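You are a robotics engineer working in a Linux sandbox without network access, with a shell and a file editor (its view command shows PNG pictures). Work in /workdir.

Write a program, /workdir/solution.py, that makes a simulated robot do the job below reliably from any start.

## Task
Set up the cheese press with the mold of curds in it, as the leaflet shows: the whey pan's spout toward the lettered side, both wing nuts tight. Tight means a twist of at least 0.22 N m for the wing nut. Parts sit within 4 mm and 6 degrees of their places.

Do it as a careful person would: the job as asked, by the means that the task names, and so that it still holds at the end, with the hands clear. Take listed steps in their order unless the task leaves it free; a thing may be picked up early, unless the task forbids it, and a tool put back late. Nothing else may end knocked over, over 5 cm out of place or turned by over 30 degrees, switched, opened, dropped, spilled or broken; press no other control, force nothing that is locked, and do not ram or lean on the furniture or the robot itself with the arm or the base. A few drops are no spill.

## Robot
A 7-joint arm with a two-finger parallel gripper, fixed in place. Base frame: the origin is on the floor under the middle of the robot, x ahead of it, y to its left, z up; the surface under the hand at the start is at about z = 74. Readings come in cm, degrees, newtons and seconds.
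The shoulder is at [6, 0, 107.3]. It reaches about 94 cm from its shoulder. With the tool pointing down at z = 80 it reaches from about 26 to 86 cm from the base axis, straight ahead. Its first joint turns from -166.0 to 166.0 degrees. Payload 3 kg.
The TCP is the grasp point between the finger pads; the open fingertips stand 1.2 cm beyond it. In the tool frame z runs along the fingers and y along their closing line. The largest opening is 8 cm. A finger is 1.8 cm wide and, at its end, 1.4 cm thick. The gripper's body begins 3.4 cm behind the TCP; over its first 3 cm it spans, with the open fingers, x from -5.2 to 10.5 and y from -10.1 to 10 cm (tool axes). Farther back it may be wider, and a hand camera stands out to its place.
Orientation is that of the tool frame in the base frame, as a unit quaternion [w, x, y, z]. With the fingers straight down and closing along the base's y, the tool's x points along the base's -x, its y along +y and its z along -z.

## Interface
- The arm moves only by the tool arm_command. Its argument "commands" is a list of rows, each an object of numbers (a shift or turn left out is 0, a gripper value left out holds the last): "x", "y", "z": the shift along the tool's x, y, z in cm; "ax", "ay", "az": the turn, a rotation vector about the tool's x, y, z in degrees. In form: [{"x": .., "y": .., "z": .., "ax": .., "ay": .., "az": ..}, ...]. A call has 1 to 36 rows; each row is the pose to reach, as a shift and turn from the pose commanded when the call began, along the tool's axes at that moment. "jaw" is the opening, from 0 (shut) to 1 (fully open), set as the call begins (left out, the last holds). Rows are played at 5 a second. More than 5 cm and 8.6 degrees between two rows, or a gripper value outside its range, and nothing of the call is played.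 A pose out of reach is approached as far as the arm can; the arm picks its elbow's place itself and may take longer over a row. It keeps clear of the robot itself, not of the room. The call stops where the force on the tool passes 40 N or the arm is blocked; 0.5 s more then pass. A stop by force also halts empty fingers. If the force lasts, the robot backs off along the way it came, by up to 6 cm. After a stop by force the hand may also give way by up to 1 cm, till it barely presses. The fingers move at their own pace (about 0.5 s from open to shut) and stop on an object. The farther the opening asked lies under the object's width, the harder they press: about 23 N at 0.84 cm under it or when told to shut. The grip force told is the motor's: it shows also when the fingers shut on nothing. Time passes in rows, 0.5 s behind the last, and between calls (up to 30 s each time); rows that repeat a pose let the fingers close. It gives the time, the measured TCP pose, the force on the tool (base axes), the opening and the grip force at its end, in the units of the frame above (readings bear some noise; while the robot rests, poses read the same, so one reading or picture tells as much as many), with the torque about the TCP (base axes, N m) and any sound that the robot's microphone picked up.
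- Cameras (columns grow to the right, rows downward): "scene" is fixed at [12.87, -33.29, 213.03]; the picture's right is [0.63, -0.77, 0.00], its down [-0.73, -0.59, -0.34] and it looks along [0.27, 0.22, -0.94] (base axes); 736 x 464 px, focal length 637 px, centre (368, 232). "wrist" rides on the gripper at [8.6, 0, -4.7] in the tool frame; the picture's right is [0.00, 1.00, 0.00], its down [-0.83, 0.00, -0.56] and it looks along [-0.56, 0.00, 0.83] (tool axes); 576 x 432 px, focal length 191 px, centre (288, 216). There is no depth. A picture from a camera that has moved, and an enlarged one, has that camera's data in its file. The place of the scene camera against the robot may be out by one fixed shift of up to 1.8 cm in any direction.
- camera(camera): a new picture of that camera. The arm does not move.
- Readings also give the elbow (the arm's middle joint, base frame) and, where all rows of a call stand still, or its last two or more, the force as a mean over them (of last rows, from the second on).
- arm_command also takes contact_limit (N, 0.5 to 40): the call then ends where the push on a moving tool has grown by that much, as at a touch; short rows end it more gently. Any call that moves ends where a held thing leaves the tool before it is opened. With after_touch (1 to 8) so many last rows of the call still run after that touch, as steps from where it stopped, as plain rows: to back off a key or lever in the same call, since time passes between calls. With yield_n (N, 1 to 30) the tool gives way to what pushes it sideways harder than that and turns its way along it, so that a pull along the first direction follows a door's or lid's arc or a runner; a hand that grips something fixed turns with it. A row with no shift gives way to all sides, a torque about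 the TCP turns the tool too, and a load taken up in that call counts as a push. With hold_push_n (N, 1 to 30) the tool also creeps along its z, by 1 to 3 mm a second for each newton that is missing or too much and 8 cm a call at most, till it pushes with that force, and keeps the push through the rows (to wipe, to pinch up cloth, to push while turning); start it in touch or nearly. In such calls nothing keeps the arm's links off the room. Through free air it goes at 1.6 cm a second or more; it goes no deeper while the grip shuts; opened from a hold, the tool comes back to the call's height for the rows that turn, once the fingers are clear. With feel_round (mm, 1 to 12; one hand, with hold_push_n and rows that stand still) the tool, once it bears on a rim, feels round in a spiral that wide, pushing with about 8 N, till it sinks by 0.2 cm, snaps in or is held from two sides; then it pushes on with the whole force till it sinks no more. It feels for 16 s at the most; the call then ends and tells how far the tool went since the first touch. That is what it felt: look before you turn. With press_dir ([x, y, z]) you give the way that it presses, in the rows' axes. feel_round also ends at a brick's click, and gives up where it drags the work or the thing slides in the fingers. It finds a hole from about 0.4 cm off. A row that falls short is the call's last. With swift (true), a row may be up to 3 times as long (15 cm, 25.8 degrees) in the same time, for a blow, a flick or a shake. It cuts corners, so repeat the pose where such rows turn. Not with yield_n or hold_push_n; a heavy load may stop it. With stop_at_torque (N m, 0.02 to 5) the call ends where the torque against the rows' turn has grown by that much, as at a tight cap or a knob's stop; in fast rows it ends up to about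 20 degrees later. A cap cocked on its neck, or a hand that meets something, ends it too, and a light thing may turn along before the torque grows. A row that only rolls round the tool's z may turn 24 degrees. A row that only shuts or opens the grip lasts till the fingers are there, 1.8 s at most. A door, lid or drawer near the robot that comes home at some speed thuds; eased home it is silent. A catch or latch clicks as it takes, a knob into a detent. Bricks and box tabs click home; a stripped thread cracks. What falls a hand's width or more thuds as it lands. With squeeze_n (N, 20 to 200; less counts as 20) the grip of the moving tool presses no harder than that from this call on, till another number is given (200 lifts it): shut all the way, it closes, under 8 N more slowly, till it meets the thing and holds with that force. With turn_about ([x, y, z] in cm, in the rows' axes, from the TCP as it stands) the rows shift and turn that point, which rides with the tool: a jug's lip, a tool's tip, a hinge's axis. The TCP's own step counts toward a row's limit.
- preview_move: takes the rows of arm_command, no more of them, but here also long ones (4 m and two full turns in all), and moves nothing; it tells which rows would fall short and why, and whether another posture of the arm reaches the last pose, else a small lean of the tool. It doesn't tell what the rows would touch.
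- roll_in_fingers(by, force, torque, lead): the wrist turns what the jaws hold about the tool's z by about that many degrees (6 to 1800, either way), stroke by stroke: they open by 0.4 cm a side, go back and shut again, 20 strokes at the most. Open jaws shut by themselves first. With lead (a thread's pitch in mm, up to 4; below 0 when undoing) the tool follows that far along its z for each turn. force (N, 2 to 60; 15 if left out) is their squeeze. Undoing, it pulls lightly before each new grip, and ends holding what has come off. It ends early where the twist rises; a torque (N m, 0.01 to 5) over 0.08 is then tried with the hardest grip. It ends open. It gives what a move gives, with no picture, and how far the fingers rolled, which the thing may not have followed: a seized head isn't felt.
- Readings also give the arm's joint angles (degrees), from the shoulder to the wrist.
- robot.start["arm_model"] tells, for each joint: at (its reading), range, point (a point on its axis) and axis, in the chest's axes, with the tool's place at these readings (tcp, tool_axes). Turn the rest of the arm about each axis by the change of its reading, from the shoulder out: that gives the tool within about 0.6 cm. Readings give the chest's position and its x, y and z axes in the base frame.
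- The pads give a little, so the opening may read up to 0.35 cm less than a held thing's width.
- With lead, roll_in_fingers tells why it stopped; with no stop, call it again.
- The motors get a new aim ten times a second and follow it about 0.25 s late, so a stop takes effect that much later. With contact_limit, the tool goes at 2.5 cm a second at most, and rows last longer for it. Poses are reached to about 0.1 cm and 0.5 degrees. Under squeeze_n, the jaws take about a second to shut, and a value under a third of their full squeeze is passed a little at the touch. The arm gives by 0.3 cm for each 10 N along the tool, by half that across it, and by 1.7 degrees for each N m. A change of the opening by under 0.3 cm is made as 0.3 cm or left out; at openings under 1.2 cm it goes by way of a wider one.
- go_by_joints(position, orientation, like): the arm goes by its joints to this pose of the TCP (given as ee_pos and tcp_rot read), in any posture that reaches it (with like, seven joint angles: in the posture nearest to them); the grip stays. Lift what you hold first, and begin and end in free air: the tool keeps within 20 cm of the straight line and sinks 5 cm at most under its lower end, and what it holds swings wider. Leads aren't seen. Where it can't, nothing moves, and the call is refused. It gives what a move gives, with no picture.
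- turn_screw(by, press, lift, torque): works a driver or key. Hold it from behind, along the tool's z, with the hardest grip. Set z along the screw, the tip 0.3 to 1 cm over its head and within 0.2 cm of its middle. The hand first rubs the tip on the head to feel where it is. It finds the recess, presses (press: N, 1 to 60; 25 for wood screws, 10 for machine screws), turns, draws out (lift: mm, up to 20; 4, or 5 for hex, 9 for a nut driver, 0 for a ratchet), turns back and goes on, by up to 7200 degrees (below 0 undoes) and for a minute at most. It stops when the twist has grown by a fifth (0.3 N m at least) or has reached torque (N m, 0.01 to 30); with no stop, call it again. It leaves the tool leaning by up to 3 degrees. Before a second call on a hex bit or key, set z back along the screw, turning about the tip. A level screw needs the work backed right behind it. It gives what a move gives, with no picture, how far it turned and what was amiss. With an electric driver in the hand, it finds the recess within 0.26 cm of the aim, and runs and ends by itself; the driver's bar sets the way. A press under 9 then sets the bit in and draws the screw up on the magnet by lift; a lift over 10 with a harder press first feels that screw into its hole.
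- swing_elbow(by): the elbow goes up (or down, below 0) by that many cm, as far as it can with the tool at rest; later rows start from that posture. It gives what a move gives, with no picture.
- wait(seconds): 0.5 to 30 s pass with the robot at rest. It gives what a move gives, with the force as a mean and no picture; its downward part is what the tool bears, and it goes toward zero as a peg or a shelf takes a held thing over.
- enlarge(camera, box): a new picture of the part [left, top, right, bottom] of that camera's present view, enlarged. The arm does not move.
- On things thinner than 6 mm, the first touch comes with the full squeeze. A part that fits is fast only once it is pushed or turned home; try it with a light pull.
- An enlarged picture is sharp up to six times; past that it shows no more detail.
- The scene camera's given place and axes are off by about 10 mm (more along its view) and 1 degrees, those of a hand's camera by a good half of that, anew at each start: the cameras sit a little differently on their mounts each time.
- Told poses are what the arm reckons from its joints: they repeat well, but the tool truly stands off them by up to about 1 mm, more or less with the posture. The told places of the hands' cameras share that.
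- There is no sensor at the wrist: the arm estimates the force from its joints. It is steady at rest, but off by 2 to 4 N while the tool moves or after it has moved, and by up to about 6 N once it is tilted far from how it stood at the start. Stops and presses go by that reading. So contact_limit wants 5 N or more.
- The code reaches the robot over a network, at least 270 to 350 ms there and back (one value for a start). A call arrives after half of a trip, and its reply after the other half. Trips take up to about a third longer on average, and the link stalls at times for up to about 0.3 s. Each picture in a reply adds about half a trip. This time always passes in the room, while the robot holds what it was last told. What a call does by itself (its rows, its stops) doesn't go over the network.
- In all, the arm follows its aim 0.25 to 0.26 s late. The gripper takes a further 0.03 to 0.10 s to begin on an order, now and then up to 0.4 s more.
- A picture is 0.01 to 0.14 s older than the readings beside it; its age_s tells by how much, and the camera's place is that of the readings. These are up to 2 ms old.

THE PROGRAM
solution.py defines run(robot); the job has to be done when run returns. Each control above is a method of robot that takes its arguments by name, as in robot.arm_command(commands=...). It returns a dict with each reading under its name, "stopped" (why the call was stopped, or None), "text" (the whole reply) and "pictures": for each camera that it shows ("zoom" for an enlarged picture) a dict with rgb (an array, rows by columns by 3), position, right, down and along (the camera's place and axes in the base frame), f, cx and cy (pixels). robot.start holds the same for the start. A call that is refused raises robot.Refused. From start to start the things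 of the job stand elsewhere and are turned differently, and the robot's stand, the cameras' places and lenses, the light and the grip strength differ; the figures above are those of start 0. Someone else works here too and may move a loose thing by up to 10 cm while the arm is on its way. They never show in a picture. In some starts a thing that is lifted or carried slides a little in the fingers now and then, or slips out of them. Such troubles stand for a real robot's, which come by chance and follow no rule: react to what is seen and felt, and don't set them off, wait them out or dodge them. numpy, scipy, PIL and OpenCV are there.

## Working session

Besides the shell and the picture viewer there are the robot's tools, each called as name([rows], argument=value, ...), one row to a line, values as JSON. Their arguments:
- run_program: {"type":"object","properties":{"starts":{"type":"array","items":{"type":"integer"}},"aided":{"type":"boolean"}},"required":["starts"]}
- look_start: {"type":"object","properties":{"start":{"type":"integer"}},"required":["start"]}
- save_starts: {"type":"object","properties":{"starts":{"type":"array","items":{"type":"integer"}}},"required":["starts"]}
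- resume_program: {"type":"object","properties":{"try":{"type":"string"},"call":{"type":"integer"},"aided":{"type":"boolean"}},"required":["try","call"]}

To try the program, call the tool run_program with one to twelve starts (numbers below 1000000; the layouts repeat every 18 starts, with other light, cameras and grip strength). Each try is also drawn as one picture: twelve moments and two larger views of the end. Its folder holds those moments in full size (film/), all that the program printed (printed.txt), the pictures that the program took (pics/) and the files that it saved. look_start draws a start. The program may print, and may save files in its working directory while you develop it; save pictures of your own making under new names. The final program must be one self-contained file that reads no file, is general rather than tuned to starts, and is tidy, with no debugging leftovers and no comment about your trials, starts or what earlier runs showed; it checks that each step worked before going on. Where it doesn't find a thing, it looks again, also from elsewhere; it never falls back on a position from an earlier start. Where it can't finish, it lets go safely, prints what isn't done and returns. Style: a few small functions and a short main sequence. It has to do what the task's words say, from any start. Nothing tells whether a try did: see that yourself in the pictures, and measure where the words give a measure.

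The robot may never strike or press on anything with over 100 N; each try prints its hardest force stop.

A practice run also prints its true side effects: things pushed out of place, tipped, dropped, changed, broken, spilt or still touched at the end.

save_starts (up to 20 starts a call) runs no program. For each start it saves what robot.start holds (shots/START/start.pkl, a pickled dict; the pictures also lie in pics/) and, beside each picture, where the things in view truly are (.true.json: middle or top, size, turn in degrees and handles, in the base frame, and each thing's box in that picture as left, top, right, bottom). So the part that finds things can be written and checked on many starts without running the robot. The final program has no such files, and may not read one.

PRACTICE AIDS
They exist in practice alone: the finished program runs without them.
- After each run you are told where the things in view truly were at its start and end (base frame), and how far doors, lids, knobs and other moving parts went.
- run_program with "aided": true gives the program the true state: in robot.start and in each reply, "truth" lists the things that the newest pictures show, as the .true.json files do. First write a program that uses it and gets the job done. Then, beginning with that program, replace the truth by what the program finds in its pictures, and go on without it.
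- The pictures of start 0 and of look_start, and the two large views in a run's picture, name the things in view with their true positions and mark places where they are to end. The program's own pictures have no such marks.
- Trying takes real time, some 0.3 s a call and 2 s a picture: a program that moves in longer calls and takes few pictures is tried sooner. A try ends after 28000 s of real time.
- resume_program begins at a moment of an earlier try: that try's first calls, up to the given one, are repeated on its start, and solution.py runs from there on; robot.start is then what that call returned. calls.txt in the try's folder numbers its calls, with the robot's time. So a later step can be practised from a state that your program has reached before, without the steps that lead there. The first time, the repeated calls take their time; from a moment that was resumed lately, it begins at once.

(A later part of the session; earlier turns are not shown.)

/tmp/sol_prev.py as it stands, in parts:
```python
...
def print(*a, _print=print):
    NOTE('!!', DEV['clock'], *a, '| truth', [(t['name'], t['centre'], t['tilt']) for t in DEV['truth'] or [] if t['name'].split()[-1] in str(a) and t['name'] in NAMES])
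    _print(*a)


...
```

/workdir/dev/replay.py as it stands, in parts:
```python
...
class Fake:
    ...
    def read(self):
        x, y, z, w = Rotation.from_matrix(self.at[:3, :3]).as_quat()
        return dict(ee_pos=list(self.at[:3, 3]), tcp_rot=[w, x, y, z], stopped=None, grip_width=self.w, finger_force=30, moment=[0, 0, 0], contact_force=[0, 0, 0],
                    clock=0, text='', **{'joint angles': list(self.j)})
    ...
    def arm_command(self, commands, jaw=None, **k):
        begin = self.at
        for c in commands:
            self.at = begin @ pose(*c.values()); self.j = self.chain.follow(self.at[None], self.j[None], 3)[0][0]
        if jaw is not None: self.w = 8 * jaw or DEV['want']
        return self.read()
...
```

```bash
cd /workdir && sed -n 1455,1615p solution.py; echo; sed -n 600,671p runs/071_start164/calls.txt
```

```text
ATTEMPTS = 24           # at each step
TIGHT = 0.3             # N m: the twist asked for, with a margin for the error of its reading
FORK = 3.0              # the opening at which the fingers' edges drive a nut's wings
SNUG = TABLE + 21.95    # under this height a nut is about to meet the top bar


class Job(Handling):
    def rod_top(self, x):
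        """Where the lines of sight to a rod's end from two sides meet. Leaves the wrist wound back."""
        arm, guess, eyes, rays = self.arm, self.press.at @ pose(x, 0, ROD_TOP), [], []
        for twist in -20, 160:
            arm.roll_to(twist)
            view = arm.look(apply(guess, [(0, 0, 0), (0, 0, -1)]), 0.8)
            end = search(ROD_END, guess, [view], [0.6, 0.6, 0, 0, 0, 0], 0.1)
            end, quality = fit(ROD_END, end, [view], [0.3, 0.3, 0, 0, 0, 0], 0.15)
            if quality < 0.45:
                raise Trouble("the rod's end is not to be seen")
            eyes.append(view.at[:3, 3])
            rays.append(end[:3, 3] - eyes[-1])
        return eyes[1] + rays[1] * np.linalg.lstsq(np.transpose(rays), eyes[0] - eyes[1], rcond=None)[0][1]

    def start_nut(self, step):
        """Sets the held nut on its rod's end, onto which it sinks a little. Misses push it askew, so few are made."""
        arm = self.arm
        for _ in range(3):
            arm.sink(self.over(self.seat(step), ROD_TOP - step[2] + 2.0))
            tip = self.rod_top(step[1])
            self.inspect()
            place = pose(*tip - [0, 0, 0.6], rz=heading((arm.at @ self.hold)[:2, 0]))
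            nudge = NUDGES[self.tried[step] % len(NUDGES)]
            rest = self.lower(pose(*0.15 * arm.at[:2, :2] @ nudge) @ place, 1.0)
            if rest < 0.25:
                return self.first_turn(place)
            self.tried[step] += 1
            arm.go(raised(arm.at, 1.5), 4)
        raise Trouble('the wing nut does not go onto its rod')

    def first_turn(self, place):
        """Turns the held nut into its thread. One that then does not sit straight is gripped again and undone."""
        arm, nut, begin = self.arm, self.held, self.arm.twist
        arm.screw(begin + 60, 12)
        self.let_go(place)
        try:
            self.sight_nut(nut)
        except Trouble:
            self.held = nut
            arm.fingers(0)
            arm.roll_to(begin)
            raise
        nut.seated = True

    def sight_nut(self, nut):
        view = self.arm.look(nut.points)
        at = search(NUT.shape, nut.at, [view], [0.4, 0.4, 0, 0, 0, 90], 0.1)
        at, quality = fit(NUT.shape, at, [view], [0.1, 0.1, 0.1, 0, 0, 5], 0.2)
        if quality < 0.4:
            raise Trouble('a wing nut is not on its rod')
        nut.at = at

    def straddle(self, nut):
        """Brings the open fingers round a nut on its rod, with the wrist wound back."""
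        arm, azimuth = self.arm, bearing(nut.at)[0]
        if not near(pose(*arm.at[:3, 3]), pose(*nut.at[:3, 3]), 3, 1):
            self.travel(tool_pose(*nut.at[:3, 3], azimuth + 270))
            arm.fingers(self.opening)
            self.check_press()
            self.sight_nut(nut)
            arm.sink(tool_pose(*nut.at[:3, 3] + [0, 0, 2], azimuth + 270))
        self.sight_nut(nut)
        twist = (heading(nut.at[:2, 0]) - azimuth - 10) % 180 - 15
        arm.roll_to(twist)
        arm.go(tool_pose(*nut.at[:3, 3] + [0, 0, 2], azimuth + 180 + twist), 4)

    def turn_nut(self, nut):
        """Gives a nut up to half a turn, with the fingers as a fork. Gives whether it is tight."""
        arm = self.arm
        self.straddle(nut)
        arm.fingers(FORK)
        free = arm.torque
        resists = arm.screw(arm.twist + 60, 12 if nut.at[2, 3] > SNUG else 3)
        for _ in range(12):
            if resists and arm.torque < free + 2 * TIGHT:
                arm.play([(0, 0, 0, 0, 0, 1)] * 2)
        wound = arm.torque
        arm.fingers(self.opening)
        return resists and wound - arm.torque > TIGHT

    def run_down(self, nut):
        """Screws a nut down to just over the top bar, so that neither nut tips the bars."""
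        for _ in range(20):
            if nut.at[2, 3] < SNUG + PITCH / 2:
                return True
            if self.turn_nut(nut) and nut.at[2, 3] > SNUG + PITCH:
                raise Trouble('a wing nut jams on its rod')
        nut.seated = False
        raise Trouble('a wing nut does not take its thread')

    def tighten(self):
        """Tightens the nuts in turn, till each one is still tight after the other."""
        tight = []
        for nut in [t for t in self.things if t.kind is NUT] * 12:
            tight.append(self.turn_nut(nut))
            if tight[-3:] == [True] * 3:
                return True
        return False

    def install(self, step):
        """Takes a step of the leaflet one move further. Gives whether it is done."""
        kind = step[0]
        thing = next((t for t in self.things if t.kind is kind and t.seated and apart(t.at, self.seat(step)) < 3), None)
        if not thing:
            plan = self.choose(step)
            self.reach(plan)
            if plan.grip.use in ('rake', 'tip'):
                (self.rake if plan.grip.use == 'rake' else self.tip)(plan)
                return False
            self.lift(plan)
            if not plan.put:
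                self.park()
                return False
            self.carry(plan)
            (self.start_nut if kind is NUT else self.put)(step)
            thing = plan.thing
        return kind is not NUT or self.run_down(thing)

    def insist(self, action, failure, *step):
        """Repeats an action till it is done, and frees the hand in between."""
        for attempt in range(ATTEMPTS):
            try:
                if attempt:
                    self.recover(*step)
                if action(*step):
                    return
            except Trouble as trouble:
                print(f'Again: {trouble}.')
        raise Trouble(failure)

    def withdraw(self):
        """Leaves the hand empty and clear. A part that finds no better place is set down right where it is."""
        arm = self.arm
        with contextlib.suppress(Trouble):
            self.recover()
        if self.held:
            lowest = apply(arm.at @ self.hold, self.held.kind.shape.points)[:, 2].min()
            arm.move(raised(arm.at, TABLE - lowest), 2.5, contact_limit=7)
            self.let_go(arm.at @ self.hold)
        with contextlib.suppress(Trouble):
            self.travel(unpolar([bearing(arm.at)[0], 40, TABLE + 45, 0, 0, 0]))


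def run(robot):
    job = Job(robot)
    try:
        job.find_parts(job.find_press())
        for step in STEPS:
            job.insist(job.install, f'the {step[0].name} is not in its place', step)
        job.insist(job.tighten, 'the wing nuts are not tight')
        print('The press is set up and both wing nuts are tight.')
    except Trouble as trouble:
        print(f'Not done: {trouble}.')
    job.withdraw()

600 1278.6 s arm_command
601 1279.6 s arm_command
602 1282.1 s arm_command
603 1286.7 s arm_command
604 1288.1 s arm_command
605 1288.4 s enlarge
606 1291.8 s arm_command
607 1292.8 s arm_command
608 1295.2 s arm_command
609 1300.6 s arm_command
610 1302.0 s arm_command
611 1302.3 s enlarge
612 1305.7 s arm_command
613 1306.7 s arm_command
614 1309.2 s arm_command
615 1311.7 s arm_command
616 1312.9 s arm_command
617 1314.1 s arm_command
618 1315.3 s arm_command
619 1316.6 s arm_command
620 1317.8 s arm_command
621 1319.0 s arm_command
622 1320.3 s arm_command
623 1321.5 s arm_command
624 1322.7 s arm_command
625 1323.9 s arm_command
626 1325.1 s arm_command
627 1326.4 s arm_command
628 1327.8 s arm_command
629 1328.1 s enlarge
630 1329.7 s arm_command
631 1330.7 s arm_command
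632 1333.1 s arm_command
633 1336.2 s arm_command
634 1337.4 s arm_command
635 1338.8 s arm_command
636 1340.3 s arm_command
637 1342.7 s arm_command
638 1343.9 s arm_command
639 1344.3 s enlarge
640 1344.8 s enlarge
641 1348.4 s arm_command
642 1348.7 s enlarge
643 1350.4 s arm_command
644 1351.5 s arm_command
645 1354.1 s arm_command
646 1362.5 s arm_command
647 1368.3 s arm_command
648 1369.5 s arm_command
649 1370.7 s arm_command
650 1372.0 s arm_command
651 1373.2 s arm_command
652 1374.6 s arm_command
653 1376.0 s arm_command
654 1382.1 s arm_command
655 1383.5 s go_by_joints
656 1384.8 s arm_command
657 1385.1 s enlarge
658 1385.6 s enlarge
659 1389.2 s arm_command
660 1389.5 s enlarge
661 1391.0 s arm_command
662 1392.1 s arm_command
663 1394.5 s arm_command
664 1397.6 s arm_command
665 1398.8 s arm_command
666 1400.0 s arm_command
667 1401.2 s arm_command
668 1402.6 s arm_command
669 1403.9 s arm_command
670 1405.3 s arm_command
671 1408.4 s arm_command
```

```bash
cd /workdir && cat > dev/twist_probe.py <<'EOF'
"""Measures the twist on the nut between the fingers: the reading as wound, then with the fingers open."""
import numpy as np


def run(robot):
    still = [dict(x=0.0)] * 3
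    wound = robot.arm_command(commands=still)
    print('wound', wound['ee_pos'], wound['moment'], 'opening', wound['grip_width'])
    free = robot.arm_command(commands=still, jaw=0.8)
    free = robot.arm_command(commands=still, jaw=0.8)
    print('free', free['ee_pos'], free['moment'], 'opening', free['grip_width'])
    print('twist', round(wound['moment'][2] - free['moment'][2], 3))
EOF
cp dev/twist_probe.py solution.py
```

```text
(no output)
```

resume_program(try="071_start164", call=669)

```text
start 164: the program ran to its end; ended at 1408 s after 3 calls; force stops 0; side effects: none; picture: runs/072_start164/film.png
truly, at the start (base frame, cm): cheese press middle [50.6, 43.1, 85.5], turned 131.0 degrees; whey pan middle [24.5, 51.9, 75.0], turned 72.0 degrees; cheese mold middle [53.6, 15.1, 78.1], turned -151.0 degrees; follower disc middle [70.9, 10.3, 75.6], turned 74.0 degrees; pusher block middle [13.2, 71.6, 76.2], turned -19.0 degrees; pressure bar middle [29.3, 69.0, 74.9], turned -44.0 degrees; press spring middle [59.2, 55.3, 75.7], turned 62.0 degrees; press spring middle [48.0, 27.4, 75.7], turned -171.0 degrees; top bar middle [36.8, 78.2, 74.8], turned 138.0 degrees; wing nut middle [78.6, 27.9, 75.2], turned -71.0 degrees; wing nut middle [69.3, 33.0, 75.2], turned -81.0 degrees
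truly, at the end (base frame, cm): cheese press middle [50.6, 43.1, 85.5], turned 131.0 degrees; whey pan middle [52.1, 44.4, 78.4], turned 131.0 degrees; cheese mold middle [50.9, 43.2, 81.9], turned -90.0 degrees; follower disc middle [51.0, 43.2, 84.8], turned 130.0 degrees; pusher block middle [51.0, 43.3, 86.8], turned -53.0 degrees; pressure bar middle [51.0, 43.2, 89.9], turned -49.0 degrees; press spring middle [44.5, 50.3, 92.5], turned 2.0 degrees; top bar middle [50.9, 43.2, 95.0], turned -48.0 degrees; wing nut middle [57.1, 36.1, 97.0], turned -106.0 degrees; wing nut middle [44.6, 50.4, 97.0], turned 157.0 degrees
wound [44.51, 50.5, 97.77] [-0.06, -0.05, -0.1] opening 6.75
free [44.51, 50.5, 97.77] [-0.05, -0.06, -0.1] opening 6.36
twist 0.0
```

resume_program(try="071_start164", call=652)

```text
start 164: the program ran to its end; ended at 1379 s after 3 calls; force stops 0; side effects: none; picture: runs/073_start164/film.png
truly, at the start (base frame, cm): cheese press middle [50.6, 43.1, 85.5], turned 131.0 degrees; whey pan middle [24.5, 51.9, 75.0], turned 72.0 degrees; cheese mold middle [53.6, 15.1, 78.1], turned -151.0 degrees; follower disc middle [70.9, 10.3, 75.6], turned 74.0 degrees; pusher block middle [13.2, 71.6, 76.2], turned -19.0 degrees; pressure bar middle [29.3, 69.0, 74.9], turned -44.0 degrees; press spring middle [59.2, 55.3, 75.7], turned 62.0 degrees; press spring middle [48.0, 27.4, 75.7], turned -171.0 degrees; top bar middle [36.8, 78.2, 74.8], turned 138.0 degrees; wing nut middle [78.6, 27.9, 75.2], turned -71.0 degrees; wing nut middle [69.3, 33.0, 75.2], turned -81.0 degrees
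truly, at the end (base frame, cm): cheese press middle [50.6, 43.1, 85.5], turned 131.0 degrees; whey pan middle [52.1, 44.4, 78.4], turned 131.0 degrees; cheese mold middle [50.9, 43.2, 81.9], turned -90.0 degrees; follower disc middle [51.0, 43.2, 84.8], turned 130.0 degrees; pusher block middle [51.0, 43.3, 86.8], turned -53.0 degrees; pressure bar middle [51.0, 43.2, 89.9], turned -49.0 degrees; press spring middle [57.1, 36.0, 92.5], turned 104.0 degrees; press spring middle [44.5, 50.3, 92.5], turned 2.0 degrees; top bar middle [50.9, 43.2, 95.0], turned -48.0 degrees; wing nut middle [57.1, 36.1, 97.0], turned -106.0 degrees; leaflet middle [91.0, 45.2, 87.3], turned -36.0 degrees
wound [57.08, 36.24, 97.8] [-0.05, -0.18, -0.05] opening 6.81
free [57.08, 36.24, 97.8] [-0.04, -0.2, -0.05] opening 6.42
twist 0.0
```

```bash
cd /workdir && cp dev/final_v11.py solution.py && md5sum solution.py && ls -d runs/07*
```

```text
ac45a91b65bf3d70d4be7f4624b74603  solution.py
runs/070_start153
runs/071_start158
runs/071_start159
runs/071_start160
runs/071_start161
runs/071_start162
runs/071_start163
runs/071_start164
runs/071_start165
runs/071_start166
runs/071_start167
runs/071_start168
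runs/071_start169
runs/072_start164
runs/073_start164
```

```bash
cd /workdir && cp dev/twist_probe.py solution.py
```

```text
(no output)
```

resume_program(try="071_start164", call=667)

```text
start 164: the program ran to its end; ended at 1406 s after 3 calls; force stops 0; side effects: none; picture: runs/074_start164/film.png
truly, at the start (base frame, cm): cheese press middle [50.6, 43.1, 85.5], turned 131.0 degrees; whey pan middle [24.5, 51.9, 75.0], turned 72.0 degrees; cheese mold middle [53.6, 15.1, 78.1], turned -151.0 degrees; follower disc middle [70.9, 10.3, 75.6], turned 74.0 degrees; pusher block middle [13.2, 71.6, 76.2], turned -19.0 degrees; pressure bar middle [29.3, 69.0, 74.9], turned -44.0 degrees; press spring middle [59.2, 55.3, 75.7], turned 62.0 degrees; press spring middle [48.0, 27.4, 75.7], turned -171.0 degrees; top bar middle [36.8, 78.2, 74.8], turned 138.0 degrees; wing nut middle [78.6, 27.9, 75.2], turned -71.0 degrees; wing nut middle [69.3, 33.0, 75.2], turned -81.0 degrees
truly, at the end (base frame, cm): cheese press middle [50.6, 43.1, 85.5], turned 131.0 degrees; whey pan middle [52.1, 44.4, 78.4], turned 131.0 degrees; cheese mold middle [50.9, 43.2, 81.9], turned -90.0 degrees; follower disc middle [51.0, 43.2, 84.8], turned 130.0 degrees; pusher block middle [51.0, 43.3, 86.8], turned -53.0 degrees; pressure bar middle [51.0, 43.2, 89.9], turned -49.0 degrees; press spring middle [44.5, 50.3, 92.5], turned 2.0 degrees; top bar middle [50.9, 43.2, 95.0], turned -48.0 degrees; wing nut middle [57.1, 36.1, 97.0], turned -106.0 degrees; wing nut middle [44.6, 50.4, 97.0], turned 157.0 degrees
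wound [44.51, 50.5, 97.77] [0.12, 0.06, 0.53] opening 3.15
free [44.51, 50.5, 97.77] [0.08, -0.04, -0.03] opening 6.36
twist 0.56
```

resume_program(try="071_start164", call=650)

```text
start 164: the program ran to its end; ended at 1377 s after 3 calls; force stops 0; side effects: none; picture: runs/075_start164/film.png
truly, at the start (base frame, cm): cheese press middle [50.6, 43.1, 85.5], turned 131.0 degrees; whey pan middle [24.5, 51.9, 75.0], turned 72.0 degrees; cheese mold middle [53.6, 15.1, 78.1], turned -151.0 degrees; follower disc middle [70.9, 10.3, 75.6], turned 74.0 degrees; pusher block middle [13.2, 71.6, 76.2], turned -19.0 degrees; pressure bar middle [29.3, 69.0, 74.9], turned -44.0 degrees; press spring middle [59.2, 55.3, 75.7], turned 62.0 degrees; press spring middle [48.0, 27.4, 75.7], turned -171.0 degrees; top bar middle [36.8, 78.2, 74.8], turned 138.0 degrees; wing nut middle [78.6, 27.9, 75.2], turned -71.0 degrees; wing nut middle [69.3, 33.0, 75.2], turned -81.0 degrees
truly, at the end (base frame, cm): cheese press middle [50.6, 43.1, 85.5], turned 131.0 degrees; whey pan middle [52.1, 44.4, 78.4], turned 131.0 degrees; cheese mold middle [50.9, 43.2, 81.9], turned -90.0 degrees; follower disc middle [51.0, 43.2, 84.8], turned 130.0 degrees; pusher block middle [51.0, 43.3, 86.8], turned -53.0 degrees; pressure bar middle [51.0, 43.2, 89.9], turned -49.0 degrees; press spring middle [57.1, 36.0, 92.5], turned 104.0 degrees; press spring middle [44.5, 50.3, 92.5], turned 2.0 degrees; top bar middle [50.9, 43.2, 95.0], turned -48.0 degrees; wing nut middle [57.1, 36.1, 97.0], turned -105.0 degrees; leaflet middle [91.0, 45.2, 87.3], turned -36.0 degrees
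wound [57.08, 36.24, 97.8] [0.2, -0.13, 0.5] opening 2.91
free [57.08, 36.24, 97.8] [-0.03, -0.1, -0.06] opening 6.42
twist 0.56
```

```bash
cd /workdir && cp dev/final_v11.py solution.py && md5sum solution.py
```

```text
ac45a91b65bf3d70d4be7f4624b74603  solution.py
```

```bash
cd /workdir && md5sum solution.py dev/final_v11.py runs/071_start158/solution.py && python3 -c "import ast;ast.parse(open('solution.py').read());print('parses')" && for d in runs/071_start*; do echo "$d: left the tool $(grep -c 'left the tool' $d/printed.txt), other $(grep '^Again' $d/printed.txt | grep -vc 'left the tool') | $(tail -n 1 $d/printed.txt)"; done
```

```text
ac45a91b65bf3d70d4be7f4624b74603  solution.py
ac45a91b65bf3d70d4be7f4624b74603  dev/final_v11.py
ac45a91b65bf3d70d4be7f4624b74603  runs/071_start158/solution.py
parses
runs/071_start158: left the tool 1, other 1 | The press is set up and both wing nuts are tight.
runs/071_start159: left the tool 1, other 1 | The press is set up and both wing nuts are tight.
runs/071_start160: left the tool 0, other 0 | The press is set up and both wing nuts are tight.
runs/071_start161: left the tool 3, other 1 | The press is set up and both wing nuts are tight.
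runs/071_start162: left the tool 0, other 0 | The press is set up and both wing nuts are tight.
runs/071_start163: left the tool 2, other 1 | The press is set up and both wing nuts are tight.
runs/071_start164: left the tool 3, other 2 | The press is set up and both wing nuts are tight.
runs/071_start165: left the tool 0, other 0 | The press is set up and both wing nuts are tight.
runs/071_start166: left the tool 0, other 0 | The press is set up and both wing nuts are tight.
runs/071_start167: left the tool 0, other 2 | The press is set up and both wing nuts are tight.
runs/071_start168: left the tool 0, other 0 | The press is set up and both wing nuts are tight.
runs/071_start169: left the tool 4, other 0 | The press is set up and both wing nuts are tight.
```

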